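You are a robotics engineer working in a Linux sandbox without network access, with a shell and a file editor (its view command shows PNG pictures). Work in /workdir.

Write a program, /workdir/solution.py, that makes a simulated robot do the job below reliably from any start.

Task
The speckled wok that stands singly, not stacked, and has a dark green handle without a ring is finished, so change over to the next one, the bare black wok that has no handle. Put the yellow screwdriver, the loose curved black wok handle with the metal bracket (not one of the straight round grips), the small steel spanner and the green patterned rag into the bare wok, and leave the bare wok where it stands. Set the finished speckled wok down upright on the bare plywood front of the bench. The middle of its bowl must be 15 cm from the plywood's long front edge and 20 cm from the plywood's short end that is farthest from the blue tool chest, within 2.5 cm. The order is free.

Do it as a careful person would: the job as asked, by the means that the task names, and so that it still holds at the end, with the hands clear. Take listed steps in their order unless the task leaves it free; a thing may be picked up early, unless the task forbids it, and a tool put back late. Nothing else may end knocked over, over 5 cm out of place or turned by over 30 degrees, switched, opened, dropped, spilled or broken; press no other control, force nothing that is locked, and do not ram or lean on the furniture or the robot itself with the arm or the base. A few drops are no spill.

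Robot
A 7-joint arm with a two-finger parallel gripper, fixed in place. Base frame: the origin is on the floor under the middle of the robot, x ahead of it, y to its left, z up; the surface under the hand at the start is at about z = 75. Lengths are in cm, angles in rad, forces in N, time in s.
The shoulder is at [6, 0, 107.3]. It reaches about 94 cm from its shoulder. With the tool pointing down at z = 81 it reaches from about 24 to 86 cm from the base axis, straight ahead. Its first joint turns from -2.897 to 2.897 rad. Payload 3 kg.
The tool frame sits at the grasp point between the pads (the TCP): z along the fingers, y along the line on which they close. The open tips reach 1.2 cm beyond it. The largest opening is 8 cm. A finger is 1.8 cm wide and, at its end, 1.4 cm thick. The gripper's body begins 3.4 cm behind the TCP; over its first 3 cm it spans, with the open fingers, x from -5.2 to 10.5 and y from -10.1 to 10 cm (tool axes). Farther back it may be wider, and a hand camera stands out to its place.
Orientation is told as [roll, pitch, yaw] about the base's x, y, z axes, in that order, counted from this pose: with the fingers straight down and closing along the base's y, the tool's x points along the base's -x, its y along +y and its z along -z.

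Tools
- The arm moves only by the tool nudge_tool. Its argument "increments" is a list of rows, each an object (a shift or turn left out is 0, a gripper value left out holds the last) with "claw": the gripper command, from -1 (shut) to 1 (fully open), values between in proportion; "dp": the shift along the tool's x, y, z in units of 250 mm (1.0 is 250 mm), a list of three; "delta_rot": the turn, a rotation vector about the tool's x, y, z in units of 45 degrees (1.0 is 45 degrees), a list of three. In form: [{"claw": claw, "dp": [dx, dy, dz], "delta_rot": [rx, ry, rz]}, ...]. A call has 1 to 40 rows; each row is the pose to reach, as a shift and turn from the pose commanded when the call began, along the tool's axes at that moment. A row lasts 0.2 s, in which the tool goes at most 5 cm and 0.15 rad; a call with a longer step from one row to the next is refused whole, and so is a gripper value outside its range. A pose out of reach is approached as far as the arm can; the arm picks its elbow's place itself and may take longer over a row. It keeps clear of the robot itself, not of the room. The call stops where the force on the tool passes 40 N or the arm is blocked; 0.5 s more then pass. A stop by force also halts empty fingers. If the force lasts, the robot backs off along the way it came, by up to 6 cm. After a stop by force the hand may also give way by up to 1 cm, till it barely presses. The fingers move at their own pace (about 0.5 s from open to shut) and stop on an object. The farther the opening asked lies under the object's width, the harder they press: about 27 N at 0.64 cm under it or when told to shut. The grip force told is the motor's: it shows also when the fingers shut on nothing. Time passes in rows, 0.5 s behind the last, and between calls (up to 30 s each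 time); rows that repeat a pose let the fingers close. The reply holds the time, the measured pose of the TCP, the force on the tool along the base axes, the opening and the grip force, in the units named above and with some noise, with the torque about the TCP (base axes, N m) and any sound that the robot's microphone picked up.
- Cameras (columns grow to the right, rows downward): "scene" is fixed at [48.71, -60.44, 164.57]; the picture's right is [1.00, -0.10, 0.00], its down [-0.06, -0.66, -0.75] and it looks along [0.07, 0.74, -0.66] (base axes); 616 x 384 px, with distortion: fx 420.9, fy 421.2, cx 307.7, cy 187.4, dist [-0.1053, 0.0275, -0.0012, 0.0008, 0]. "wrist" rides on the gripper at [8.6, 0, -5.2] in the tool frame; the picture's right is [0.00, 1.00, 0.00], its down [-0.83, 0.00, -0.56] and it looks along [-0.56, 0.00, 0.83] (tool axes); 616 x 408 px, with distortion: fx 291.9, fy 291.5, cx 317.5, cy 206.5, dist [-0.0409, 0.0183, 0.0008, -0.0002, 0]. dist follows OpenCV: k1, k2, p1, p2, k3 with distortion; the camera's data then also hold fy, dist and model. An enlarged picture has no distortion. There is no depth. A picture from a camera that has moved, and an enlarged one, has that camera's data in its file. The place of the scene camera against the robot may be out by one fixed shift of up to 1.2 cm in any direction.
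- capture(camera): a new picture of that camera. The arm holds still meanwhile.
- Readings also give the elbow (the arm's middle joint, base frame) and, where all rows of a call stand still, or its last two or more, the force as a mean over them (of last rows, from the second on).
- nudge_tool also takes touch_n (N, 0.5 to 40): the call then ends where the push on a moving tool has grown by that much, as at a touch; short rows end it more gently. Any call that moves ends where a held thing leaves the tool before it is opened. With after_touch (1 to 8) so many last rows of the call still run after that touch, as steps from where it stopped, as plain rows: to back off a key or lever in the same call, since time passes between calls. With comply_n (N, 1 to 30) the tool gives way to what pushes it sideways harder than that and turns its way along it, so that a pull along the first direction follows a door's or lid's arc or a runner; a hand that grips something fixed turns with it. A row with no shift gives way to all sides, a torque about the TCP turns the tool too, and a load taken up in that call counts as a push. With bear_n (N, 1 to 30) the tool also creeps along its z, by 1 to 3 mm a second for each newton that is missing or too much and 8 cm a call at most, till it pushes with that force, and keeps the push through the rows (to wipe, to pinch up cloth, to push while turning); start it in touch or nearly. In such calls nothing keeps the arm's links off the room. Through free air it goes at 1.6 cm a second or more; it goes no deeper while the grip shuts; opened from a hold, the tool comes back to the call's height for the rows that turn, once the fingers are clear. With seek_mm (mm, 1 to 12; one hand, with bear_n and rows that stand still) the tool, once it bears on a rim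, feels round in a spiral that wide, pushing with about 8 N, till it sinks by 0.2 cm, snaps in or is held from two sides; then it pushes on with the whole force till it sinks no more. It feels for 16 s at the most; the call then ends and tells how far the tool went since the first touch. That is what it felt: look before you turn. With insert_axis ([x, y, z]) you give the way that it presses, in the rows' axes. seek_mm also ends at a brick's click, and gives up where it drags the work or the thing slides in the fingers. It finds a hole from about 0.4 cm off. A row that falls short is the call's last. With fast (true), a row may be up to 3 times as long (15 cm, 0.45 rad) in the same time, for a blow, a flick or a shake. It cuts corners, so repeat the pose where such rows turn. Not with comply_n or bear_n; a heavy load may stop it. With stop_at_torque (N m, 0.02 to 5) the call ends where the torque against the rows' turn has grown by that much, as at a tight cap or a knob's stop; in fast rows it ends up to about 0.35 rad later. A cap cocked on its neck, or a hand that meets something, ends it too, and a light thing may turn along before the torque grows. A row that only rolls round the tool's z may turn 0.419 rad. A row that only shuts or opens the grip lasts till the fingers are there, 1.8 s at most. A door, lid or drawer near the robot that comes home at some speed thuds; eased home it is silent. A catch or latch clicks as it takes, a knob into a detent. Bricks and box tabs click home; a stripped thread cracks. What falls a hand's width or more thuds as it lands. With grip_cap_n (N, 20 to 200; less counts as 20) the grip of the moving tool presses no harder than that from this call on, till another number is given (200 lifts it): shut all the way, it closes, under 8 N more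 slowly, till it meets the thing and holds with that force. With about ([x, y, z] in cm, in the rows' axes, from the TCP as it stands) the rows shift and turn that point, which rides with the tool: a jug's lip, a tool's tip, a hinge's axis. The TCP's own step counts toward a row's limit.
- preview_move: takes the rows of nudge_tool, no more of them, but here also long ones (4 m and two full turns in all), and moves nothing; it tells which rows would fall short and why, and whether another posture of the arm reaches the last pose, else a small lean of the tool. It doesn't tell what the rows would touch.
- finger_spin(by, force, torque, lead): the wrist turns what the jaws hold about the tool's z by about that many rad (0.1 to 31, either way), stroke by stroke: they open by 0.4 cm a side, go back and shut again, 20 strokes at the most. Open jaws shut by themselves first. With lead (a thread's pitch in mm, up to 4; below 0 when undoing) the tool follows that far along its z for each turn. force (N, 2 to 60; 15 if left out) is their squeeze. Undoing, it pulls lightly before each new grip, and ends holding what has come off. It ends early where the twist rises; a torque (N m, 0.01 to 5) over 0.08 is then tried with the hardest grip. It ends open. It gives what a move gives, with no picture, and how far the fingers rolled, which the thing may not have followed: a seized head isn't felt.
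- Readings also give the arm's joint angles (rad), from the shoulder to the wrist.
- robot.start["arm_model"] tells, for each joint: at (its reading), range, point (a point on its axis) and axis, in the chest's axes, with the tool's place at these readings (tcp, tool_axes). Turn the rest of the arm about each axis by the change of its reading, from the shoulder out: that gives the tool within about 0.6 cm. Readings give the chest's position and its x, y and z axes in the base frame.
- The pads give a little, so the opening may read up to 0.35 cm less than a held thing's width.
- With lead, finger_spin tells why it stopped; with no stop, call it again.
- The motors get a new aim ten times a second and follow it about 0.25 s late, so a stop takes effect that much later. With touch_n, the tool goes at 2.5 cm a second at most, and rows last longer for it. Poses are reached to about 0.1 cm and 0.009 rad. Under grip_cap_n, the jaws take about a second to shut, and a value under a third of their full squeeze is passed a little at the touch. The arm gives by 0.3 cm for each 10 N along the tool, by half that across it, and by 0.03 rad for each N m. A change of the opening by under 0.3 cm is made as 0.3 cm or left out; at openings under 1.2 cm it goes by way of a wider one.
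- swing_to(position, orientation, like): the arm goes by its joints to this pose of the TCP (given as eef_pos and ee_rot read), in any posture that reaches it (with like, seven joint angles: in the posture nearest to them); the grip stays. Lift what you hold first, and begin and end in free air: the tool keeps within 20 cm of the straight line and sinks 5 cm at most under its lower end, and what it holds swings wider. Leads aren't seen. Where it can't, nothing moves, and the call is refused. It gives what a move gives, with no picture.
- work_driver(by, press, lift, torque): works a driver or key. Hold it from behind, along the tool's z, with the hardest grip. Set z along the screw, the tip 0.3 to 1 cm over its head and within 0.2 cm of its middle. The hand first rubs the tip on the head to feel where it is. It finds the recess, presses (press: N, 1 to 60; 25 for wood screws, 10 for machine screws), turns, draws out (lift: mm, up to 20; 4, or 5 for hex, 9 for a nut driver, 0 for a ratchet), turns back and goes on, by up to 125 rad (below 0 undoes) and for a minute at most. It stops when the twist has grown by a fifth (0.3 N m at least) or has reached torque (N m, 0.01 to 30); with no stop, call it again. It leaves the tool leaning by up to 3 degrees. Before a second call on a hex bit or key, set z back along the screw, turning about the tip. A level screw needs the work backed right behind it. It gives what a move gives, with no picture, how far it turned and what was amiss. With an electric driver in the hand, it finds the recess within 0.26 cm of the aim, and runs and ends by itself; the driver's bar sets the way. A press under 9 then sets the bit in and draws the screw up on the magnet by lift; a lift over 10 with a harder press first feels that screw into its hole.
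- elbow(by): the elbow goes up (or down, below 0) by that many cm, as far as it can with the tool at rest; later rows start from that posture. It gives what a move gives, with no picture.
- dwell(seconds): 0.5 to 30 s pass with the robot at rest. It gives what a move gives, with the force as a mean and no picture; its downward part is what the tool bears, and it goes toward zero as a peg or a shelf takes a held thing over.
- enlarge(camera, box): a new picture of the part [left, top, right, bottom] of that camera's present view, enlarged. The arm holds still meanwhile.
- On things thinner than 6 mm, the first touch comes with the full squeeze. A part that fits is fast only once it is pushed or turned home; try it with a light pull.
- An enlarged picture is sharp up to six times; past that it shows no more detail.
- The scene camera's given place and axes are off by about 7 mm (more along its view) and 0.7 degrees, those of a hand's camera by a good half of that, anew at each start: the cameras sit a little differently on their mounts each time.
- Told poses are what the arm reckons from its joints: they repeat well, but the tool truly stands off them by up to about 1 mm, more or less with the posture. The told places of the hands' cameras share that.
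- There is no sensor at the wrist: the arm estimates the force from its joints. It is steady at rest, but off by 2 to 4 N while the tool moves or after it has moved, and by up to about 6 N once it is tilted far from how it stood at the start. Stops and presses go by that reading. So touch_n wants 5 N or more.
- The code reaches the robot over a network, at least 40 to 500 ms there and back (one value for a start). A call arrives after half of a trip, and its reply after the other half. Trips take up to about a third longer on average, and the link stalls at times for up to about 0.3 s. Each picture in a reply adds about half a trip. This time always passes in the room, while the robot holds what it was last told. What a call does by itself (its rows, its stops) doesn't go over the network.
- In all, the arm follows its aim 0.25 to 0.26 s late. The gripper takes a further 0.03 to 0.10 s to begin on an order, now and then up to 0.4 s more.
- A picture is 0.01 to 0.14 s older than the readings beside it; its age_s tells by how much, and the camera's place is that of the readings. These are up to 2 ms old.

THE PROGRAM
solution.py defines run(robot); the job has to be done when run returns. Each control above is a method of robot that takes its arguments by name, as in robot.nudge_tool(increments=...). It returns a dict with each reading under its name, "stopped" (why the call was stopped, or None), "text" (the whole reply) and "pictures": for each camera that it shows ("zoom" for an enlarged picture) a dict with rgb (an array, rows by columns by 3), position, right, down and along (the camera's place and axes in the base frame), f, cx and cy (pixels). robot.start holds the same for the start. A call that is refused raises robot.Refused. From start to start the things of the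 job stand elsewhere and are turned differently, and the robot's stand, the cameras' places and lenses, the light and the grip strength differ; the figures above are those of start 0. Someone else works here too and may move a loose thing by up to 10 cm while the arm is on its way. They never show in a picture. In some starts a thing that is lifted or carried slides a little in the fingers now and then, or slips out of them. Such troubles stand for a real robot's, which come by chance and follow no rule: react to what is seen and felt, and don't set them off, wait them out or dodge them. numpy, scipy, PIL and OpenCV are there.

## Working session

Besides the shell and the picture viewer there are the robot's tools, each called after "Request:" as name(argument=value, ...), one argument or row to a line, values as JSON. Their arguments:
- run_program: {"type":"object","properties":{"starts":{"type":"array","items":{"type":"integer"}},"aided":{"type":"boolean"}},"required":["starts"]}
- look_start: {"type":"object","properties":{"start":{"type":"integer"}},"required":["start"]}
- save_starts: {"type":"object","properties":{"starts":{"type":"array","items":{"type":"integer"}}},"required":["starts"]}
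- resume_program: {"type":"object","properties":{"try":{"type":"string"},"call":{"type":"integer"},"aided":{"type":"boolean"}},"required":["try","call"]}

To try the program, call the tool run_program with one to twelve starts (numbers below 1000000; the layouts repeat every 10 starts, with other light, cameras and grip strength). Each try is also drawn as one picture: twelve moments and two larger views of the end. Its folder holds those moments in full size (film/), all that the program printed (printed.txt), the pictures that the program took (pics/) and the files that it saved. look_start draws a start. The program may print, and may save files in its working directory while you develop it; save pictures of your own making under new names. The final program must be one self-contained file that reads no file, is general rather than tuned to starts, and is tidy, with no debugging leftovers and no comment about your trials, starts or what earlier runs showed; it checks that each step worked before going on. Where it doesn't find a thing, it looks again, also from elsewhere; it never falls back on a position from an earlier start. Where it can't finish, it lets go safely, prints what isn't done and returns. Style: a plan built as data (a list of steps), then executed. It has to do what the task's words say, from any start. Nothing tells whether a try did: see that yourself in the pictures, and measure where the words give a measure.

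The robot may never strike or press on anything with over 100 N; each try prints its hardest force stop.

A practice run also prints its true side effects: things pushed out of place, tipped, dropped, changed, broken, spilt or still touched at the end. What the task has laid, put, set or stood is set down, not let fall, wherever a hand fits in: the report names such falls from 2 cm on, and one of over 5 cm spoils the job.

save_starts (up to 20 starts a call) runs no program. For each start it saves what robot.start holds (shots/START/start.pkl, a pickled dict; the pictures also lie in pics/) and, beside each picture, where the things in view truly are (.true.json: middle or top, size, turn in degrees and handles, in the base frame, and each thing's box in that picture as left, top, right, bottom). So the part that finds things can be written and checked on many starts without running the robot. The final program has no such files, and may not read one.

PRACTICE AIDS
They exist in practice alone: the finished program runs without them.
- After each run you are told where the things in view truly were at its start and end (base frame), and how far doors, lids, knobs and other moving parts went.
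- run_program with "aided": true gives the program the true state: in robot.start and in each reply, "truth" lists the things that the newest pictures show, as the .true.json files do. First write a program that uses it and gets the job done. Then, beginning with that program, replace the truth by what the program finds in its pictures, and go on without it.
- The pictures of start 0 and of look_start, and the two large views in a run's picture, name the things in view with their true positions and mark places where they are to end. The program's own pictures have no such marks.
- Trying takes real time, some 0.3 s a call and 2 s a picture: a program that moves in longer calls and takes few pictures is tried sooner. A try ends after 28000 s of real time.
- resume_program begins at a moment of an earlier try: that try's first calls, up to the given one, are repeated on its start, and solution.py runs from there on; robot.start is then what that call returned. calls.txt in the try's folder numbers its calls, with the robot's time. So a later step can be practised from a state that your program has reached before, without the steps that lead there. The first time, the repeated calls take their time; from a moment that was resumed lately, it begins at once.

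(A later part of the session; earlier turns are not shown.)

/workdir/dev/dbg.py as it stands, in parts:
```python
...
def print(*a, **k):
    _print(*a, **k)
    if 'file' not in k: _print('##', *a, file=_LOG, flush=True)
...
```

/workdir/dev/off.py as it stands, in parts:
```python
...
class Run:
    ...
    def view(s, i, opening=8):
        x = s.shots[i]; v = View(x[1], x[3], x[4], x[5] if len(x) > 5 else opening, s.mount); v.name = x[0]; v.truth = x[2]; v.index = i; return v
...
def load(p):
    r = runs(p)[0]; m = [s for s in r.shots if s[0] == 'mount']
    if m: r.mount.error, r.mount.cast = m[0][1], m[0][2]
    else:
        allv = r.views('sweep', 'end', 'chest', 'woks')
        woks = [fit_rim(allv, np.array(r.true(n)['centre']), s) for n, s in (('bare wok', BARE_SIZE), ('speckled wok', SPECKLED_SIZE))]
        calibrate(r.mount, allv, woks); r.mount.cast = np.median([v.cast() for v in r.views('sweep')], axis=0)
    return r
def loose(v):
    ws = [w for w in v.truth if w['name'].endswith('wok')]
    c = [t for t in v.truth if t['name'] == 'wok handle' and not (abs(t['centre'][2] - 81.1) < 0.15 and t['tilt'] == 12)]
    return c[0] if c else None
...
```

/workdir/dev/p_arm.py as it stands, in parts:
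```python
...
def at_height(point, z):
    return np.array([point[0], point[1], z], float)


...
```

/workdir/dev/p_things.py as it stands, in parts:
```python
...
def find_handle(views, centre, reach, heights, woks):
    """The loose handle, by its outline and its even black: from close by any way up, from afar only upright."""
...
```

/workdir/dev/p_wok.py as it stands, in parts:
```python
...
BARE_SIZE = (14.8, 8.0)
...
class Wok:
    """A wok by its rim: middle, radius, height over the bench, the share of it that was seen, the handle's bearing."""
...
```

```bash
cd /workdir/dev; cat p_scene.py p_job.py
```

```text
# --------------------------------------------------------------------- scene

GOAL_FROM_FRONT = 15.0
GOAL_FROM_END = 20.0


class Scene:
    """What the hand camera has found out about the bench and what stands on it."""

    def __init__(self, arm):
        self.arm, self.mount = arm, Mount()
        self.seam = self.back = self.along = self.goal = None
        self.bare = self.finished = None
        self.others, self.overview = [], []

    @property
    def woks(self):
        return [self.bare, self.finished] + self.others

    def view(self):
        return View(self.arm.picture(), self.arm.position, self.arm.axes, self.arm.opening, self.mount)

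    def look(self, target, side, tilt, distance):
        """A list with one view of the target, turned by `side` from the arm's bearing; empty if out of reach."""
        for step in range(12):
            yaw = bearing(target - self.arm.chain.shoulder) + side * (1 - step / 14)
            lean = tilt + 0.04 * step
            axes = tool_axes(yaw, CAMERA_PITCH - lean - 0.15)
            position = target + distance * (math.cos(lean) * UP - math.sin(lean) * heading(yaw)) - axes @ CAMERA_AT
            if self.arm.reaches(position, axes):
                self.arm.travel(position, axes)
                return [self.view()]
        return []

    def look_twice(self, target, side, distance):
        """Two views of the target from different sides, the nearer one first."""
        if self.arm.chain.twist(self.arm.position, self.arm.axes) < 0:
            side = -side
        views = self.look(target, side, 0.3, distance) + self.look(target, -side, 0.3, distance)
        if not views:
            raise Failed("the camera cannot be brought there")
        return views

    def on_bench(self, along, back, z=BENCH_Z):
        """A place counted from the seam's point that is nearest to the robot."""
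        return at_height(self.seam + along * self.along + back * self.back, z)

    def survey(self):
        self.find_bench()
        self.identify_woks()
        self.find_goal()

    def find_bench(self):
        """Find the plywood's back seam, and which way along it the tool chest stands."""
        views, line = [], None
        for bearings in ((0.9, 0.0, -0.9), (-1.7, -0.45, 0.45, 1.7)):
            for angle in bearings:
                views += self.look(at_height(self.arm.chain.shoulder, BENCH_Z) + 40 * heading(angle), 0.0, -0.03, 63)
            self.mount.cast = np.median([view.cast() for view in views], axis=0)
            line = find_seam(views, Patch((45, 0), (65, 110), 0.6))
            if line:
                break
        else:
            raise Failed("the plywood was not found")
        point, self.back = line
        self.seam, self.along = (point @ self.back) * self.back, np.cross(self.back, UP)
        for tilt, behind in ((0.45, -7), (0.7, 10)):
            for way in (1, -1):
                views += self.look(self.on_bench(47 * way, behind), -0.45 * way, tilt, 55)
            side = chest_side(views, self.seam, self.along)
            if side:
                self.along, self.overview = side * self.along, views
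                return
        raise Failed("the blue tool chest was not found")

    def identify_woks(self):
        """Tell the bare wok, the finished one and the others apart, and calibrate the camera on their rims."""
        views, patch = self.overview, Patch(self.on_bench(0, 10), (85, 50), 0.6, bearing(self.along))
        for side in (0.6, -0.9, 0.1):
            for wok in find_woks(views, patch):
                views += self.look(at_height(wok.centre, BENCH_Z + 5), side, 0.3, 50)
                side = -side
            plain = [wok for wok in find_woks(views, patch) if wok.radius < 15.25 and handle_bearing(views, wok)[1] < 0.4]
            if not plain:
                continue
            bare = max(plain, key=lambda wok: wok.share)
            bare.depth = BARE_SIZE[1]
            calibrate(self.mount, views, [bare])
            rest = [wok for wok in find_woks(views, patch) if flat_distance(wok.centre, bare.centre) > 10]
            single = [wok for wok in rest if wok.depth < SPECKLED_SIZE[1] + 1.0 and handle_bearing(views, wok)[1] > 0.4]
            if single:
                finished = max(single, key=lambda wok: wok.share)
                finished.depth = SPECKLED_SIZE[1]
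                calibrate(self.mount, views, [bare, finished])
                finished.handle = handle_bearing(views, finished)[0]
                self.bare, self.finished = bare, finished
                self.others = [Wok(wok.centre, wok.radius + 0.7, wok.depth + 0.5) for wok in rest if wok is not finished]
                return
        raise Failed("the two woks were not found")

    def find_goal(self):
        """Measure the finished wok's new place from the plywood's front edge and far end."""
        point, self.back = find_seam(self.overview, Patch(self.seam, (70, 20), 0.6, bearing(self.along)))
        way = np.cross(self.back, UP)
        self.seam, self.along = (point @ self.back) * self.back, way * np.sign(way @ self.along)
        start = self.on_bench(0, -13)
        for side, distance in ((0.7, 42), (0.3, 48), (1.0, 38)):
            end = find_edge(self.overview, self.woks, start, -self.along, 80, 22)
            middle = start - ((end or 45) - GOAL_FROM_END) * self.along
            views = self.look_twice(middle - 6 * self.along, side, distance)
            self.overview += views
            end = find_edge(views, self.woks, middle, -self.along, 32, 22)
            front = find_edge(views, self.woks, middle, -self.back, 26, 30)
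            if end and front and abs(end - GOAL_FROM_END) < 2.5:
                self.goal = at_height(middle + (GOAL_FROM_END - end) * self.along + (GOAL_FROM_FRONT - front) * self.back, 0)
                return
        raise Failed("the plywood's edges were not found")

    def find_finished(self, expected):
        """Look at the finished wok and its handle."""
        views, wok = [], replace(self.finished, centre=expected)
        for side, distance in ((0.6, 42), (0.2, 52)):
            views += self.look_twice(at_height(expected + 5 * heading(wok.handle), BENCH_Z + 7), side, distance)
            for fit in (find_again(views, wok), find_again(views, self.finished)):
                if fit:
                    fit.handle, score = handle_bearing(views, fit)
                    if score > 0.35:
                        self.finished = fit
                        return fit
        raise Failed("the speckled wok was not found again")

    def find_bare(self):
        """Check the bare wok's place from where the hand is over it, or else from higher up."""
        fit = find_again([self.view()], self.bare)
        if not fit or flat_distance(fit.centre, self.bare.centre) > 1.5:
            yaw = bearing(self.bare.centre - self.arm.chain.shoulder)
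            self.arm.go(at_height(self.bare.centre, 108), tool_axes(yaw, 0.35), pace=3)
            fit = find_again([self.view()], self.bare)
        if not fit:
            raise Failed("the bare wok was not found again")
        self.bare = fit
        return fit

    def likely_places(self, thing, hints):
        """Where to look for a thing: at the hints, where the overview shows it, then all over the bench."""
        yield from hints
        seen = thing.find(self.overview, self.on_bench(-5, 4), 42, thing.heights, self.woks)
        if seen:
            yield seen.place
        for along, back in ((0, 8), (15, 20), (-22, -12), (12, -12), (-25, 15), (-38, -5), (36, -10), (36, 15)):
            yield self.on_bench(along, back, BENCH_Z + 3)

    def sight(self, thing, place):
        """Look closely for a thing near this place, from more sides while in doubt; returns sighting and views."""
        views = []
        for side, distance in ((1.1, 32), (1.9, 29), (0.4, 29)):
            views = views[-2:] + self.look_twice(place, side, distance)
            seen = thing.find(views, place, 15, thing.heights, self.woks)
            if not seen or seen.score < 0.9 * thing.least:
                return None, views
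            if flat_distance(seen.place, place) > 7:
                views = []
            elif seen.score >= thing.sure or len(views) > 2:
                break
            place = seen.place
        return (seen if views else None), views

    def locate(self, thing, hints, least):
        """Search until a thing is seen clearly; failing that, take its best sighting that scores at least so much."""
        tried, best = [], None
        for place in self.likely_places(thing, hints):
            if all(flat_distance(place, earlier) > 7 for earlier in tried):
                seen, views = self.sight(thing, place)
                tried += [place, seen.place] if seen else [place]
                if seen and seen.score >= thing.sure:
                    return seen, views
                if seen and seen.score >= least and (not best or seen.score > best[0].score):
                    best = seen, views
        return best or (None, [])


# ----------------------------------------------------------------------- job

CARRY_Z = 90.0
CLEAR_Z = 98.0
ATTEMPTS = 9


@dataclass
class Thing:
    """How a small thing is found, taken and laid into the bare wok."""
    name: str
    find: Callable
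    heights: tuple  # levels at which it is looked for
    least: float  # score from which a sighting counts
    sure: float  # score from which the search ends
    opening: float  # of the fingers on the way down
    held: tuple  # range of the opening while it is held
    above: float  # height of the grasp over the sighting
    slack: float  # how much higher than that the fingers still get it
    flat: bool  # taken with the finger tips down on its support
    skews: tuple  # grasps turned from square; the fingers straighten it
    lane: float  # its place in the wok, sideways from the middle
    rests: float  # height at which it comes to rest there


@dataclass
class Grasp:
    """A pose of the hand, and the opening with which the fingers go in and out."""
    position: np.ndarray
    axes: np.ndarray
    opening: float

    def back(self, distance):
        return self.position - distance * self.axes[:, 2]


class Job:
    """The steps of the job; each checks its own result and raises Failed if it cannot get there."""

    def __init__(self, robot):
        self.arm = Arm(robot)
        self.scene = Scene(self.arm)
        self.grasp = None

    def survey(self):
        self.arm.rise(110)
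        self.scene.survey()

    def shut(self, grasp, held):
        """Shut the fingers, and check that they got something of the right width."""
        self.grasp = replace(grasp, position=self.arm.position)
        if not self.arm.fingers(0.0, rows=5) or not self.holds(held):
            raise Failed("the fingers did not get it")

    def holds(self, held):
        """Whether the opening is in this range once the fingers press."""
        if self.arm.squeeze < 2.0:
            self.arm.fingers(0.0, rows=4)
        return held[0] < self.arm.opening < held[1]

    def release(self, opening):
        """Open the fingers and draw them out along their length."""
        arm, self.grasp = self.arm, None
        arm.fingers(opening, rows=3)
        arm.move(arm.position - 3 * arm.axes[:, 2], pace=1)
        arm.move(arm.position - 11 * arm.axes[:, 2])

    def clear_hand(self):
        """Set down what the hand still holds, and take the open hand up."""
        arm, grasp = self.arm, self.grasp
        if grasp and arm.opening > 0.12:
            if arm.position[2] > CARRY_Z - 3:
                arm.move(at_height(arm.position, CARRY_Z), pace=2)
                arm.move(at_height(grasp.position, CARRY_Z), grasp.axes, pace=2)
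            arm.move(at_height(arm.position, grasp.position[2]), pace=0.3, touch_n=10)
        if grasp and arm.position[2] < CARRY_Z - 3:
            self.release(grasp.opening)
        self.grasp = None
        arm.rise(CLEAR_Z)
        if arm.opening < 7.5:
            arm.fingers(8.0)

    # small things

    def put_in(self, thing):
        """Lay a thing into the bare wok, wherever it is or ends up on the way. One that fell in is laid anew."""
        hints, tried, least, doubted, lifted, trouble = [], [], thing.least, None, False, ""
        for _ in range(ATTEMPTS):
            seen, views = self.scene.locate(thing, hints, least)
            if not seen:
                raise Failed("it was not found")
            if self.in_bare_wok(seen, views) and not lifted:
                return
            hints = [seen.place]
            try:
                grasp = self.choose_grasp(thing, seen, views, tried)
                if not self.approach(thing, seen, grasp) and not (doubted and same_pose(doubted, seen)):
                    doubted = seen
                    raise Failed("it is no longer where it was seen")
                tried.append(grasp)
                self.take(thing, grasp)
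                lifted = True
                self.lift(thing, grasp)
                tried.pop()
                self.lay(thing, (seen.place - grasp.position) @ heading(tool_angles(grasp.axes)[0]))
                if self.lies_in_wok(thing):
                    return
                hints, least, lifted = [at_height(self.scene.bare.centre, thing.rests)], thing.sure, False
                trouble = "it does not show in the bare wok"
            except Failed as failure:
                trouble = str(failure)
                if flat_distance(self.arm.position, seen.place) > 7:
                    hints.insert(0, at_height(self.arm.position, seen.place[2]))
            print(f"{thing.name}: {trouble}")
            self.clear_hand()
        raise Failed(trouble)

    def in_bare_wok(self, seen, views):
        self.scene.bare = find_again(views, self.scene.bare) or self.scene.bare
        return flat_distance(seen.place, self.scene.bare.centre) < self.scene.bare.radius - 5

    def choose_grasp(self, thing, seen, views, tried):
        """The reachable grasp that is squarest, keeps the hand's body best clear and has not failed before."""
        grounds = [(view, np.any(bench_masks(view.colours()), axis=0).astype(np.float32)) for view in views]
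        woks, options = self.scene.woks, []
        for flip, skew, grip, pitch in product((0, math.pi), thing.skews, seen.grips, (0.0, -0.25, 0.25)):
            axes = tool_axes(seen.yaw + flip + skew, pitch)
            tips = grip + np.outer([-1, 1], axes[:, 1]) * (thing.opening / 2 + 0.7)
            position = at_height(grip, max(grip[2] + thing.above, ground(tips, woks).max() + TIP))
            gap = clearance(position, axes, woks)
            awkward = (1.5 * abs(skew) + (14 if thing.flat else 7) * abs(pitch)
                       + 0.15 * abs(self.arm.chain.twist(position, axes) - 0.3))
            poor = 0.2 * flat_distance(grip, seen.grips[0]) + 0.6 * (seen.grips[0][2] - grip[2])
            tight = 1.5 * max(0, 1.5 - gap) + 4 * (gap < 0.3) + 8 * crowding(position, axes, grounds)
            failed = sum(2 + 2 * (np.linalg.norm(other.axes - axes) < 0.4) for other in tried
                         if flat_distance(other.position, position) < 1.4)
            options.append((awkward + poor + tight + failed, Grasp(position, axes, thing.opening)))
        for _, grasp in sorted(options, key=lambda option: option[0]):
            if all(self.arm.reaches(at_height(grasp.position, z), grasp.axes) for z in (grasp.position[2], CARRY_Z + 3)):
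                return grasp
        raise Failed("it is out of reach")

    def approach(self, thing, seen, grasp):
        """Bring the open fingers over the grasp, and tell whether the thing still lies there."""
        self.arm.travel(at_height(grasp.position, CARRY_Z + 3), grasp.axes)
        self.arm.fingers(grasp.opening)
        self.arm.go(at_height(grasp.position, max(grasp.position[2] + 7, BENCH_Z + 10)), grasp.axes)
        again = thing.find([self.scene.view()], seen.place, 4, [seen.place[2]], self.scene.woks)
        return bool(again) and again.score >= thing.least and same_pose(seen, again)

    def take(self, thing, grasp):
        """Feel down to the grasp and shut the fingers."""
        arm, (position, axes) = self.arm, (grasp.position, grasp.axes)
        arrived = arm.feel_down(position - 1.2 * thing.flat * UP, axes, position[2] + thing.slack)
        if not arrived:
            raise Failed("the hand met something on its way down")
        if arm.stopped and thing.flat:
            arm.move(arm.position + 0.12 * UP, axes)
        elif arm.stopped:
            arm.move(position, axes, pace=0.15, touch_n=14)
        self.shut(grasp, thing.held)

    def lift(self, thing, grasp):
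        self.arm.move(at_height(grasp.position, CARRY_Z), grasp.axes, pace=2)
        if self.arm.stopped or not self.holds(thing.held):
            raise Failed("it was lost while lifting")

    def lay(self, thing, ahead):
        """Carry the thing, whose middle lies so far ahead of the fingers, into the bare wok and let it go low."""
        arm, scene = self.arm, self.scene
        lengthwise = bearing(scene.back)
        yaw = min((lengthwise, lengthwise + math.pi),
                  key=lambda angle: abs(arm.chain.twist(scene.bare.centre, tool_axes(angle)) - 0.3))
        axes = tool_axes(yaw)
        offset = thing.lane * scene.along - np.clip(0.6 * ahead, -3, 3) * heading(yaw)
        arm.go(at_height(scene.bare.centre + offset, CARRY_Z), axes, pace=3)
        spot = scene.find_bare().centre + offset
        if flat_distance(spot, arm.position) > 0.3 or arm.position[2] > CARRY_Z + 1:
            arm.go(at_height(spot, CARRY_Z), axes, pace=3)
        down = self.holds(thing.held) and arm.feel_down(at_height(spot, BENCH_Z + 1.2), axes, thing.rests + 3.0)
        if not self.holds(thing.held):
            raise Failed("it was lost on the way")
        if not down:
            raise Failed("it could not be lowered into the wok")
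        self.release(max(arm.opening + 1.6, thing.opening / 2))
        self.clear_hand()

    def lies_in_wok(self, thing):
        views = [self.scene.view()]
        seen = thing.find(views, self.scene.bare.centre, 8, [thing.rests], self.scene.woks)
        return bool(seen) and seen.score >= thing.least and self.in_bare_wok(seen, views)

    # the finished wok

    def move_wok(self):
        """Draw the finished wok clear of its neighbours, carry it to its place, and set it right if need be."""
        scene, trouble = self.scene, "it did not come to its place"
        expected, handle_failures = scene.finished.centre, 0
        for _ in range(ATTEMPTS + 3):
            wok = scene.find_finished(expected)
            way = scene.goal - wok.centre
            miss = np.linalg.norm(way)
            if miss < 1.2:
                return
            by_rim = miss < 5 or handle_failures > 2 or not self.can_carry(wok)
            shift = way * min(1.0, 10 / miss) if by_rim else way
            try:
                (self.draw if by_rim else self.carry)(wok, shift)
                expected = wok.centre + shift
            except Failed as failure:
                trouble, expected = str(failure), wok.centre
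                handle_failures += not by_rim
                print(f"speckled wok: {trouble}")
                if self.grasp:
                    expected = wok.centre + at_height(self.arm.position - self.grasp.position, 0.0)
            self.clear_hand()
        raise Failed(trouble)

    @staticmethod
    def handle_grasp(centre, handle):
        """Deep across the handle's root, leaning so that the hand's body bears on the handle."""
        return Grasp(at_height(centre + 18.9 * heading(handle), BENCH_Z + 5.8), tool_axes(handle, 0.3), 5.5)

    def can_carry(self, wok):
        """Whether the wok stands out of the clutter at the bench's back, with room for the hand at its handle."""
        scene, grasp = self.scene, self.handle_grasp(wok.centre, wok.handle)
        return ((wok.centre - scene.seam) @ scene.back < 12
                and clearance(grasp.position, grasp.axes, scene.others + [scene.bare]) >= 1.5
                and all(self.arm.reaches(grasp.back(distance), grasp.axes) for distance in (0, 15)))

    def reach_in(self, wok, grasp, held):
        """Check from above that the wok still stands there, go in along the fingers and shut them."""
        arm = self.arm
        arm.travel(grasp.back(15), grasp.axes)
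        arm.fingers(grasp.opening)
        again = fit_rim([self.scene.view()], wok.centre, (wok.radius, wok.depth))
        if not again or again.share < 0.4 or flat_distance(again.centre, wok.centre) > 0.9:
            raise Failed("it is no longer where it was seen")
        arm.go(grasp.back(6), grasp.axes)
        arm.move(grasp.position, grasp.axes, pace=0.5, touch_n=12)
        if np.linalg.norm(arm.position - grasp.position) > 0.7:
            arm.move(grasp.back(10), grasp.axes)
            raise Failed("the hand met something on its way down")
        self.shut(grasp, held)

    def draw(self, wok, shift):
        """Slide the wok a short way over the bench by its rim."""
        arm, neighbours, options = self.arm, self.scene.others + [self.scene.bare], []
        for pushing, side, aside in product((0, 1), (1, -1), (0.0, -0.4, 0.4)):
            spoke = bearing(shift) + pushing * math.pi + aside
            position = at_height(wok.centre + (wok.radius - 0.3) * heading(spoke), BENCH_Z + wok.depth - 0.9)
            grasp = Grasp(position, tool_axes(spoke - side * math.pi / 2, 0.0, -0.4 * side), 4.0)
            poses = [grasp.back(15), position, position + shift]
            if abs(wrap(spoke - wok.handle)) > 0.8 and all(arm.reaches(pose, grasp.axes) for pose in poses):
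                gap = min(clearance(pose, grasp.axes, neighbours) for pose in poses)
                twist = abs(arm.chain.twist(position, grasp.axes) - 0.3)
                options.append((1.5 * pushing + 2 * abs(aside) - 2 * gap + 0.2 * twist, grasp))
        if not options:
            raise Failed("its rim is out of reach")
        grasp = min(options, key=lambda option: option[0])[1]
        self.reach_in(wok, grasp, (0.1, 1.5))
        arm.go(grasp.position + shift + 0.3 * UP, grasp.axes, pace=min(1.0, np.linalg.norm(shift) / 5))
        self.release(grasp.opening)

    def carry(self, wok, shift):
        """Lift the wok by its handle, carry it low and set it down."""
        arm, lift, goal = self.arm, 3.2 * UP, wok.centre + shift
        for turn in (0.0, 0.3, -0.3, 0.6, -0.6, 1.0, -1.0, 1.5, -1.5):
            end = self.handle_grasp(goal, wok.handle + turn)
            tail = goal + (wok.radius + 18) * heading(wok.handle + turn)
            if arm.reaches(end.position, end.axes) and all(flat_distance(tail, other.centre) > other.radius + 2
                                                           for other in self.scene.others + [self.scene.bare]):
                break
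        else:
            raise Failed("there is no room for its handle at the new place")
        grasp = self.handle_grasp(wok.centre, wok.handle)
        self.reach_in(wok, grasp, (0.3, 3.3))
        arm.go(grasp.position + lift, grasp.axes, pace=0.7)
        arm.go(end.position + lift, end.axes, pace=1.5)
        arm.go(at_height(end.position, self.grasp.position[2] - 0.3), end.axes, pace=0.5)
        self.release(grasp.opening)


def same_pose(seen, again):
    """Whether two sightings agree well enough for the same grasp."""
    offset = again.place - seen.place
    return (abs(offset @ heading(seen.yaw)) < 2.0 and abs(offset @ heading(seen.yaw + math.pi / 2)) < 0.8
            and abs(math.sin(again.yaw - seen.yaw)) < 0.2)


# ---------------------------------------------------------------------- plan

SPANNER = Thing("spanner", find_spanner, heights=(75.35,), least=0.45, sure=0.6, opening=4.5, held=(0.25, 1.9),
                above=0.85, slack=0.5, flat=True, skews=(0.0, -0.3, 0.3, -0.55, 0.55, -0.8, 0.8), lane=-0.5, rests=75.6)
SCREWDRIVER = Thing("screwdriver", find_screwdriver, heights=tuple(np.arange(75.8, 84, 0.4)), least=0.5, sure=0.7,
                    opening=5.0, held=(1.2, 2.8), above=-0.5, slack=1.3, flat=False, skews=(0.0, -0.3, 0.3),
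                    lane=2.0, rests=77.2)
LOOSE_HANDLE = Thing("loose handle", find_handle, heights=tuple(np.arange(76.4, 84.5, 0.8)), least=0.56, sure=0.66,
                     opening=4.5, held=(1.2, 3.3), above=-0.3, slack=1.5, flat=False, skews=(0.0, -0.3, 0.3),
                     lane=-2.3, rests=79.3)
RAG = Thing("rag", find_rag, heights=tuple(np.arange(75.4, 84, 0.6)), least=0.28, sure=0.4, opening=7.5,
            held=(0.12, 5.0), above=0.8, slack=1.5, flat=True, skews=(0.0, -0.3, 0.3), lane=2.0, rests=79.5)

# The spanner lies on the plywood, the screwdriver in the finished wok, and that wok and the handle hem in the rag.
PLAN = [("put the spanner into the bare wok", Job.put_in, SPANNER),
        ("put the screwdriver into the bare wok", Job.put_in, SCREWDRIVER),
        ("set the speckled wok on the plywood", Job.move_wok),
        ("put the loose handle into the bare wok", Job.put_in, LOOSE_HANDLE),
        ("put the rag into the bare wok", Job.put_in, RAG),
        ("check the speckled wok's place", Job.move_wok)]


def execute(job, steps):
    """Carry out the steps in order; returns those that did not work."""
    left = []
    for step in steps:
        name, action, *arguments = step
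        try:
            action(job, *arguments)
            print(f"done: {name}")
        except (Failed, job.arm.robot.Refused) as failure:
            print(f"failed: {name}: {failure}")
            left.append(step)
        job.clear_hand()
    return left


def run(robot):
    job, survey = Job(robot), [("survey the bench", Job.survey)]
    if execute(job, execute(job, survey)):
        left = PLAN
    else:
        left = execute(job, execute(job, PLAN))
    for name, *_ in left:
        print(f"NOT DONE: {name}")
```

```bash
cd /workdir/dev; cat dbg.py lg.sh off.py t_h8.py x2.py sheet.py; ls ../runs
```

```text
# ---- development logging (never part of the final program)
import pickle, time, traceback
_LOG = open('log.txt', 'w'); _SHOTS = []; _T = {}; _WHO = ['']
np.set_printoptions(precision=2, suppress=True, linewidth=200)
def _log(*a): print(*a, file=_LOG, flush=True)
_note = Arm.note
def _n(self, rep):
    ok = _note(self, rep)
    _log('   t', rep['t'], self.position, np.array(tool_angles(self.axes)), (rep['stopped'] or '')[:70], 'F', rep['ft_force'], 'o', rep['opening'], rep['grip_force'], [l[:80] for l in rep.get('text', '').split('\n') if 'sound' in l or 'heard' in l] or '')
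    return ok
Arm.note = _n
def _pic(self):
    rep = self.robot.capture(camera='wrist')
    who = ' '.join(f.name for f in traceback.extract_stack()[-6:-2])
    _log('shot', len(_SHOTS), who)
    for t in rep.get('truth') or []:
        n = t['name']
        if n == 'wok handle' and t['size'][0] > 18.5 and not any(flat_distance(t['centre'], w['centre']) > 22 and flat_distance(t['centre'], w['centre']) < 26 and abs(t['yaw'] - w['yaw']) < 3 for w in rep['truth'] if w['name'].endswith('wok')) and 'handle' in _WHO[0]: _log('   TRUE', t['centre'], t['handles'], t['yaw'], t['tilt'])
        if n in ('spanner', 'screwdriver', 'patterned rag', 'bare wok', 'speckled wok', 'steel tray', 'clear screw tub') and 'centre' in t:
            if n in _T and flat_distance(t['centre'], _T[n]) > 0.7: _log('   MOVED', n, _T[n], t['centre'], t.get('yaw'))
            _T[n] = t['centre']
    _SHOTS.append((who, rep['pictures']['wrist'], rep.get('truth'), self.position.copy(), self.axes.copy(), self.opening))
    return rep['pictures']['wrist']
Arm.picture = _pic
def _wrap(f, name):
    def g(*a, **k):
        t0 = time.time(); out = f(*a, **k); _log(' ', name, repr(out)[:400].replace('\n', ''), f'{time.time()-t0:.1f}s'); return out
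    return g
for _t in (SPANNER, SCREWDRIVER, LOOSE_HANDLE, RAG): _t.find = _wrap(_t.find, 'find ' + _t.name)
for _f in ('find_woks', 'find_again', 'find_edge', 'chest_side', 'handle_bearing', 'find_seam'): globals()[_f] = _wrap(globals()[_f], _f)
_cg = Job.choose_grasp
def _c(self, thing, seen, views, blocked):
    g = _cg(self, thing, seen, views, blocked); p, R = g.position, g.axes; _log('  grasp', p, 'along', round((p - seen.place) @ heading(seen.yaw), 1), 'skew', round(wrap(tool_angles(R)[0] - seen.yaw), 2), 'pitch', round(tool_angles(R)[1], 2), 'gap', round(clearance(p, R, self.scene.woks), 2)); return g
Sighting.__repr__ = lambda s: f'{s.place} yaw {wrap(s.yaw):.2f} score {s.score:.2f}'
Wok.__repr__ = lambda w: f'W({w.centre[:2]} r{w.radius:.1f} d{w.depth:.1f} s{w.share:.2f})'
Job.choose_grasp = _c
_lc = Scene.locate
def _l(self, thing, *a): _WHO[0] = thing.name; return _lc(self, thing, *a)
Scene.locate = _l
_sv = Scene.survey
def _s(self): _sv(self); _log('GOAL', self.goal, 'mount', self.mount.error, self.mount.cast); _SHOTS.append(('mount', self.mount.error, self.mount.cast))
Scene.survey = _s
_print = print
def print(*a, **k):
    _print(*a, **k)
    if 'file' not in k: _print('##', *a, file=_LOG, flush=True)
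_run = run
def run(robot):
    try: _run(robot)
    finally: pickle.dump(_SHOTS, open('shots.pkl', 'wb'))
#!/bin/bash
# usage: lg.sh dir from to
sed 's/np.float64//g; s/array//g; s/\([0-9]\.[0-9][0-9]\)[0-9]\+/\1/g; s/stopped in //; s/the force on the tool //; s/  */ /g' /workdir/runs/$1/log.txt | cut -c1-170 | sed -n "$2,$3p"
import pickle, glob, sys, time
sys.path.insert(0, '/workdir/dev')
from sheet import sheet
PARTS = [p for p in ('head','arm','view','outline','wok','bench','things','clear','scene','job') if glob.glob(f'/workdir/dev/p_{p}.py')]
exec(compile((''.join(open(f'/workdir/dev/p_{p}.py').read() for p in PARTS)).replace("    score, pose = fits[0]", "    score, pose = fits[0]; globals()[\"FITS\"] = fits"), "parts", "exec"))
np.set_printoptions(precision=2, suppress=True, linewidth=160)
class Run:
    def __init__(s, d):
        s.dir = d; s.shots = pickle.load(open(d + '/shots.pkl', 'rb')); s.mount = Mount()
    def view(s, i, opening=8):
        x = s.shots[i]; v = View(x[1], x[3], x[4], x[5] if len(x) > 5 else opening, s.mount); v.name = x[0]; v.truth = x[2]; v.index = i; return v
    def views(s, *names, upto=999, frm=0): return [s.view(i) for i, x in enumerate(s.shots) if x[0] in names and frm <= i < upto]
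    def true(s, name, frm=0):
        for x in s.shots[frm:]:
            for t in x[2] or []:
                if t['name'] == name: return t
def runs(pat='010_*'): return [Run(d) for d in sorted(glob.glob('/workdir/runs/' + pat))]
def load(p):
    r = runs(p)[0]; m = [s for s in r.shots if s[0] == 'mount']
    if m: r.mount.error, r.mount.cast = m[0][1], m[0][2]
    else:
        allv = r.views('sweep', 'end', 'chest', 'woks')
        woks = [fit_rim(allv, np.array(r.true(n)['centre']), s) for n, s in (('bare wok', BARE_SIZE), ('speckled wok', SPECKLED_SIZE))]
        calibrate(r.mount, allv, woks); r.mount.cast = np.median([v.cast() for v in r.views('sweep')], axis=0)
    return r
def loose(v):
    ws = [w for w in v.truth if w['name'].endswith('wok')]
    c = [t for t in v.truth if t['name'] == 'wok handle' and not (abs(t['centre'][2] - 81.1) < 0.15 and t['tilt'] == 12)]
    return c[0] if c else None
cv2.setNumThreads(1)
exec(open('dev/off.py').read())
import multiprocessing as mp
# samples: pairs of 'sight' views near the handle, pose seeded from truth
def seeds_from_truth(t):
    c,h=np.array(t['centre']),np.array(t['handles'][0]); yaw=math.radians(t['yaw']); out=[]
    for roll in np.radians([t['tilt'],-t['tilt'],0.6*t['tilt'],-0.6*t['tilt'],0]):
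        for sl in (-0.1,0.1): out.append(np.array([*(h+1.2*heading(yaw)+0.2*UP),yaw,sl,roll]))
    return out
def one(c):
    r=load(c[0]); vs=[r.view(i) for i in c[1]]; t=loose(vs[0]); fits=[]
    rs=[(rater(vs,np.array(t['centre']),b),s) for b,s in ((0.22,1.0),(0.14,0.6),(0.09,0.35))]
    for p in seeds_from_truth(t):
        for rate,s in rs: p,sc=settle(rate,handle_outline(p[5]),p,s)
        fits.append((sc,p))
    sc,p=max(fits,key=lambda f:f[0]); return c,p,sc,t
if __name__=='__main__':
    cases=[('011_*',(54,55)),('011_*',(57,58)),('011_*',(59,60)),('012_*',(13,14)),('012_*',(23,24)),('012_*',(26,27)),('013_*',(31,32)),('010_start7',(39,41)),('010_start4',(41,43))]
    cases=cases[:8]+[('014_start2',(i-1,i)) for i in (14,17,20,23,26,29,34,36,41,43)]+[('014_start5',(i-1,i)) for i in (11,13,15,36,39,41,57,59,62,67,69)]
    with mp.Pool(2) as p: res=p.map(one,cases)
    pickle.dump(res,open('out/hs.pkl','wb'))
    for c,p,sc,t in res: print(c,round(sc,2),p[:3]-t['handles'][0],np.degrees([wrap(p[3]-math.radians(t['yaw'])),p[4],p[5]]).round(),t['tilt'])

_DROPS = [5]
_lift = Job.lift
def _lift2(self, thing, grasp):
    _lift(self, thing, grasp)
    arm = self.arm
    _T.setdefault('home', (grasp.position.copy(), grasp.axes))
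    _log('## HELD', arm.opening)
    if _DROPS[0]:
        _DROPS[0] -= 1
        p, R = _T['home']; rnd = np.random.default_rng(_DROPS[0] + int(abs(p[0]) * 100))
        arm.go(at_height(p + rnd.normal(size=3) * 0.5, 88.5 + rnd.uniform(-1.5, 1.5)), R, pace=2)
        arm.fingers(arm.opening + 0.5, rows=4); arm.fingers(0.0, rows=4)
        raise Failed('DROPPED')
Job.lift = _lift2
ATTEMPTS = 16
def _run(robot):
    job = Job(robot); job.survey()
    execute(job, [PLAN[3]])
import sys, pickle, numpy as np, cv2
def sheet(ims, cols=2, w=616):
    ims=[cv2.resize(i,(w,int(round(i.shape[0]*w/i.shape[1]))),interpolation=cv2.INTER_AREA) for i in ims]
    h=max(i.shape[0] for i in ims)
    ims=[np.pad(i,((0,h-i.shape[0]),(0,0),(0,0))) for i in ims]
    while len(ims)%cols: ims.append(np.zeros_like(ims[0]))
    return np.vstack([np.hstack(ims[i:i+cols]) for i in range(0,len(ims),cols)])
if __name__=='__main__':
    sh=pickle.load(open(sys.argv[1],'rb'))
    idx=[int(x) for x in sys.argv[2].split(',')] if len(sys.argv)>2 and sys.argv[2]!='all' else range(len(sh))
    ims=[]
    for i in idx:
        im=sh[i][1]['rgb'][:,:,::-1].copy(); print(i,sh[i][0],im.shape,{k:v for k,v in sh[i][1].items() if k in('f','cx','cy','dist')})
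        cv2.putText(im,f'{i} {sh[i][0]}',(5,20),0,0.6,(0,255,255),2); ims.append(im)
    cv2.imwrite('out/s.png',sheet(ims,int(sys.argv[3]) if len(sys.argv)>3 else 2,int(sys.argv[4]) if len(sys.argv)>4 else 616))
002_start1
003_start3
004_start3
005_start0
006_start3
007_start0
008_start3
009_start0
010_start1
010_start2
010_start4
010_start6
010_start7
011_start1
012_start0
013_start1
014_start2
014_start5
```

View /workdir/start0/pics/000_scene.png

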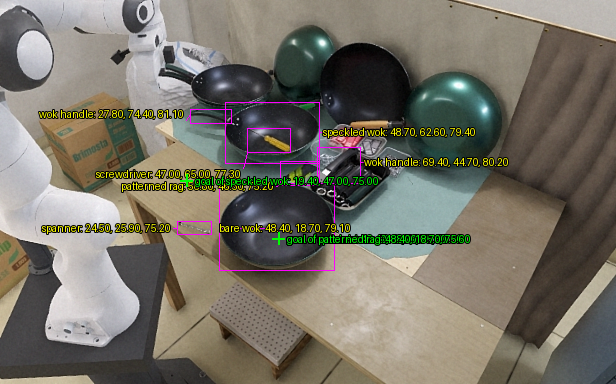

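```bash
cd /workdir; ls runs/013_start1; dev/lg.sh 013_start1 1 400 | grep -v '^ t ' | head -120
```

```text
calls.txt
film
film.png
log.txt
pics
printed.txt
shots.pkl
solution.py
shot 0 _s survey find_bench look
shot 1 _s survey find_bench look
shot 2 _s survey find_bench look
 find_seam (([43.02, 41.98, 0. ]), ([ 0.7 , 0.71, -0. ])) 0.1s
shot 3 _s survey find_bench look
shot 4 _s survey find_bench look
 chest_side 1 0.0s
 find_woks [W([45.06 22.57] r14.9 d7.8 s0.90), W([45.05 66.61] r15.8 d8.6 s0.98), W([84.05 52.04] r14.4 d7.6 s0.44)] 0.3s
shot 5 _s survey identify_woks look
shot 6 _s survey identify_woks look
shot 7 _s survey identify_woks look
 find_woks [W([45.05 22.6 ] r14.9 d7.9 s0.87), W([45.04 66.44] r15.8 d8.7 s0.75)] 0.5s
 handle_bearing ((0.73), (0.21)) 0.2s
 find_woks [W([44.92 22.26] r14.8 d8.0 s1.00), W([45.18 66.06] r15.8 d8.7 s0.96), W([30.75 96.46] r15.4 d10.0 s0.61)] 0.4s
 handle_bearing ((2.63), (0.53)) 0.2s
 handle_bearing ((2.63), (0.50)) 0.2s
 find_seam (([38.87, 45.69, 0. ]), ([ 0.7 , 0.71, -0. ])) 0.1s
 find_edge (44.40) 0.2s
shot 8 survey find_goal look_twice look
shot 9 survey find_goal look_twice look
 find_edge (20.20) 0.0s
 find_edge (14.60) 0.0s
GOAL [15.68 50.88 0. ] mount [ 0.41 -0.34 -0.01 0. -0.01 0.01] [-0. 0. 0.01]
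## done: survey the bench
 find spanner [23.1 32.16 75.35] yaw 1.25 score 1.00 1.3s
shot 11 locate sight look_twice look
shot 12 locate sight look_twice look
 find spanner [23.04 32.14 75.35] yaw 1.25 score 1.00 0.1s
 find_again W([44.95 22.26] r14.8 d8.0 s1.00) 0.0s
 grasp [23.83 34.51 76.2 ] along 2.5 skew 0.55 pitch 0.0 gap 0.5
shot 13 run execute put_in approach
 find spanner [23.01 31.8 75.35] yaw 1.24 score 1.00 0.0s
shot 14 execute put_in lay find_bare
 MOVED spanner [23.1, 32.3, 75.2] [43.8, 21.7, 88.9] 48.0
 find_again W([44.85 22.27] r14.8 d8.0 s1.00) 0.0s
shot 15 run execute put_in lies_in_wok
 find spanner [43.26 21.42 75.6 ] yaw 0.84 score 1.00 0.0s
 find_again W([44.87 22.32] r14.8 d8.0 s1.00) 0.0s
## done: put the spanner into the bare wok
 find screwdriver [43.94 68.78 76.2 ] yaw 2.39 score 1.00 6.7s
shot 16 locate sight look_twice look
shot 17 locate sight look_twice look
 find screwdriver [43.36 68.46 77.4 ] yaw 2.45 score 1.00 0.3s
 find_again None 0.0s
 grasp [46.05 66.22 76.9 ] along -3.5 skew 0.0 pitch 0.0 gap 1.49
shot 18 run execute put_in approach
 find screwdriver [43.44 68.29 77.4 ] yaw 2.45 score 1.00 0.0s
shot 19 execute put_in lay find_bare
 MOVED screwdriver [43.4, 68.6, 77.3] [47.4, 22.0, 90.4] -44.0
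 find_again W([44.86 22.36] r14.8 d8.0 s0.90) 0.0s
shot 20 run execute put_in lies_in_wok
 find screwdriver [47. 21.98 77.2 ] yaw 0.81 score 1.00 0.0s
 find_again W([44.86 22.31] r14.8 d8.0 s1.01) 0.0s
## done: put the screwdriver into the bare wok
shot 21 move_wok find_finished look_twice look
shot 22 move_wok find_finished look_twice look
 find_again W([45.13 66.09] r15.8 d8.5 s1.00) 0.0s
 find_again W([45.13 66.09] r15.8 d8.5 s1.00) 0.0s
 handle_bearing ((2.63), (0.57)) 0.1s
shot 23 execute move_wok draw reach_in
shot 24 move_wok find_finished look_twice look
 MOVED speckled wok [45.2, 66.1, 79.4] [35.7, 61.8, 79.4] -27.0
shot 25 move_wok find_finished look_twice look
 find_again W([35.7 61.74] r15.8 d8.5 s1.00) 0.0s
 find_again W([35.7 61.74] r15.8 d8.5 s1.00) 0.1s
 handle_bearing ((2.67), (0.57)) 0.1s
shot 26 execute move_wok carry reach_in
shot 27 move_wok find_finished look_twice look
 MOVED speckled wok [35.7, 61.8, 79.4] [16.4, 51.4, 79.4] -27.0
shot 28 move_wok find_finished look_twice look
 find_again W([16.33 51.41] r15.8 d8.5 s1.00) 0.0s
 find_again None 0.0s
 handle_bearing ((2.67), (0.55)) 0.1s
## done: set the speckled wok on the plywood
 find loose handle [72.21 43.15 79.43] yaw 0.83 score 0.44 5.2s
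shot 29 locate sight look_twice look
 TRUE [65.8, 48.2, 80.2] [[66.7, 48.8, 81.8]] -133.0 14
shot 30 locate sight look_twice look
 TRUE [65.8, 48.2, 80.2] [[66.7, 48.8, 81.8]] -133.0 14
 find loose handle [65.51 48.06 80.04] yaw -2.34 score 0.60 7.0s
shot 31 locate sight look_twice look
 TRUE [65.8, 48.2, 80.2] [[66.7, 48.8, 81.8]] -133.0 14
shot 32 locate sight look_twice look
 TRUE [65.8, 48.2, 80.2] [[66.7, 48.8, 81.8]] -133.0 14
 find loose handle [65.87 47.74 81.85] yaw -2.34 score 0.61 8.1s
shot 33 locate sight look_twice look
 TRUE [65.8, 48.2, 80.2] [[66.7, 48.8, 81.8]] -133.0 14
shot 34 locate sight look_twice look
 TRUE [65.8, 48.2, 80.2] [[66.7, 48.8, 81.8]] -133.0 14
 find loose handle [65.62 47.7 81.73] yaw -2.33 score 0.71 7.5s
shot 35 locate sight look_twice look
 TRUE [65.8, 48.2, 80.2] [[66.7, 48.8, 81.8]] -133.0 14
shot 36 locate sight look_twice look
 TRUE [65.8, 48.2, 80.2] [[66.7, 48.8, 81.8]] -133.0 14
 find loose handle [65.75 47.79 81.99] yaw -2.35 score 0.70 12.2s
 find_again W([45.14 22.31] r14.8 d8.0 s0.89) 0.0s
 grasp [64.7 46.73 81.59] along 1.5 skew -3.14 pitch 0.0 gap 2.0
shot 37 run execute put_in approach
 TRUE [65.8, 48.2, 80.2] [[66.7, 48.8, 81.8]] -133.0 14
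 find loose handle [65.63 47.87 81.67] yaw -2.35 score 0.74 2.3s
shot 38 execute put_in lay find_bare
 TRUE [44.1, 24.8, 88.4] [[44.9, 25.3, 90.0]] -133.0 13
 find_again W([44.86 22.26] r14.8 d8.0 s0.87) 0.0s
shot 39 run execute put_in lies_in_wok
 TRUE [43.9, 24.4, 77.7] [[44.8, 24.8, 79.2]] -132.0 16
 find loose handle [43.77 23.81 79.62] yaw -2.35 score 0.81 1.8s
 find_again W([44.92 22.33] r14.8 d8.0 s1.00) 0.0s
## done: put the loose handle into the bare wok
 find rag [52.69 49.26 75.4 ] yaw 0.92 score 1.00 4.9s
shot 40 locate sight look_twice look
shot 41 locate sight look_twice look
 find rag [53.16 50.03 75.4 ] yaw 0.69 score 1.00 0.3s
 find_again W([45.09 22.31] r14.8 d8.0 s0.97) 0.0s
 grasp [53.16 50.03 76.2 ] along 0.0 skew 0.0 pitch 0.0 gap 2.0
shot 42 run execute put_in approach
 find rag [52.94 49.92 75.4 ] yaw 0.71 score 1.00 0.0s
shot 43 execute put_in lay find_bare
 MOVED patterned rag [53.2, 50.1, 75.2] [46.5, 21.0, 89.8] None
 find_again W([44.88 22.33] r14.8 d8.0 s1.02) 0.0s
shot 44 run execute put_in lies_in_wok
```

```bash
cd /workdir; cat > dev/t_h9.py <<'EOF'
exec(open('dev/off.py').read())
for pat in ('013_*','014_start2','014_start5','011_*'):
    r=load(pat)
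    for i,s in enumerate(r.shots):
        if s[0]=='mount': continue
        if 'lies_in_wok' in s[0] or 'find_bare' in s[0] and 0:
            v=r.view(i); b=[t for t in v.truth if t['name']=='bare wok'][0]
            w=Wok(at_height(b['centre'],0),*BARE_SIZE); t=loose(v)
            seen=find_handle([v],w.centre,8,[79.3],[w])
            print(pat,i,s[0][-20:],seen and (seen.place,round(seen.score,2)), t and t['centre'])
EOF
python3 dev/t_h9.py; grep -n 'shot\|find loose\|TRUE\|##' runs/014_start5/log.txt | sed -n 20,110p | cut -c1-140 | grep -v TRUE | head -70
```

```text
013_* 15 e put_in lies_in_wok (array([46.24, 29.12, 81.13]), np.float64(0.45)) [65.8, 48.2, 80.2]
013_* 20 e put_in lies_in_wok (array([48.75, 14.99, 80.46]), np.float64(0.45)) [65.8, 48.2, 80.2]
013_* 39 e put_in lies_in_wok (array([43.74, 23.84, 79.55]), np.float64(0.82)) [43.9, 24.4, 77.7]
013_* 44 e put_in lies_in_wok (array([43.07, 24.55, 79.9 ]), np.float64(0.76)) [43.2, 25.1, 77.9]
014_start2 39 e put_in lies_in_wok (array([ 25.53, -38.77,  79.12]), np.float64(0.52)) [21.9, -35.6, 78.0]
014_start5 124 e put_in lies_in_wok (array([47.35, 19.61, 78.59]), np.float64(0.76)) [46.9, 19.7, 77.6]
011_* 18 e put_in lies_in_wok (array([46.02, 27.55, 78.19]), np.float64(0.44)) [65.8, 48.2, 80.2]
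011_* 26 e put_in lies_in_wok (array([46.1 , 27.37, 78.29]), np.float64(0.46)) [65.8, 48.2, 80.2]
011_* 83 e put_in lies_in_wok (array([50.79, 12.9 , 76.58]), np.float64(0.43)) [64.5, 47.0, 80.7]
48:  find loose handle [69.4  44.46 81.84] yaw -2.35 score 0.66 6.2s
50:shot 14 locate sight look_twice look
53:shot 15 locate sight look_twice look
55:  find loose handle [69.27 44.24 81.8 ] yaw -2.34 score 0.64 8.0s
57:shot 16 locate sight look_twice look
60:shot 17 locate sight look_twice look
62:  find loose handle [69.94 44.13 82.03] yaw 0.62 score 0.46 6.2s
64:shot 18 locate sight look_twice look
67:shot 19 locate sight look_twice look
69:  find loose handle [36.51 58.22 80.3 ] yaw 1.99 score 0.46 5.3s
71:shot 20 locate sight look_twice look
74:shot 21 locate sight look_twice look
76:  find loose handle [40.07 12.65 78.67] yaw 2.08 score 0.39 5.9s
78:shot 22 locate sight look_twice look
81:shot 23 locate sight look_twice look
83:  find loose handle [35.57 80.04 80.  ] yaw -3.07 score 0.42 5.7s
85:shot 24 locate sight look_twice look
88:shot 25 locate sight look_twice look
90:  find loose handle [28.58 78.85 83.88] yaw 2.84 score 0.40 4.8s
92:shot 26 locate sight look_twice look
95:shot 27 locate sight look_twice look
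97:  find loose handle [60.09 13.58 83.87] yaw 1.10 score 0.45 6.2s
99:shot 28 locate sight look_twice look
102:shot 29 locate sight look_twice look
104:  find loose handle [73.18 37.53 74.9 ] yaw 0.75 score 0.57 6.4s
106:shot 30 locate sight look_twice look
109:shot 31 locate sight look_twice look
111:  find loose handle [69.37 44.24 81.85] yaw -2.35 score 0.66 6.4s
113:shot 32 locate sight look_twice look
116:shot 33 locate sight look_twice look
118:  find loose handle [69.16 44.2  82.08] yaw -2.34 score 0.72 6.1s
124:shot 34 _run execute put_in approach
126:  find loose handle [69.18 44.17 81.77] yaw -2.34 score 0.74 1.5s
131:## HELD 2.62
135:## loose handle: DROPPED
139:shot 35 locate sight look_twice look
142:shot 36 locate sight look_twice look
144:  find loose handle [68.73 44.65 81.82] yaw -2.28 score 0.70 6.8s
150:shot 37 _run execute put_in approach
152:  find loose handle [68.72 44.65 81.48] yaw -2.28 score 0.70 1.4s
158:## HELD 2.5
162:## loose handle: DROPPED
166:shot 38 locate sight look_twice look
169:shot 39 locate sight look_twice look
171:  find loose handle [68.06 43.41 80.87] yaw -2.34 score 0.62 6.4s
173:shot 40 locate sight look_twice look
176:shot 41 locate sight look_twice look
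178:  find loose handle [67.98 43.55 81.34] yaw -2.33 score 0.58 7.9s
179:  find loose handle [68.63 37.09 80.03] yaw -2.30 score 0.45 8.8s
181:shot 42 locate sight look_twice look
184:shot 43 locate sight look_twice look
186:  find loose handle [63.33 40.83 83.57] yaw -2.39 score 0.41 6.1s
188:shot 44 locate sight look_twice look
191:shot 45 locate sight look_twice look
193:  find loose handle [39.22 64.46 76.86] yaw 1.53 score 0.42 5.2s
195:shot 46 locate sight look_twice look
198:shot 47 locate sight look_twice look
```

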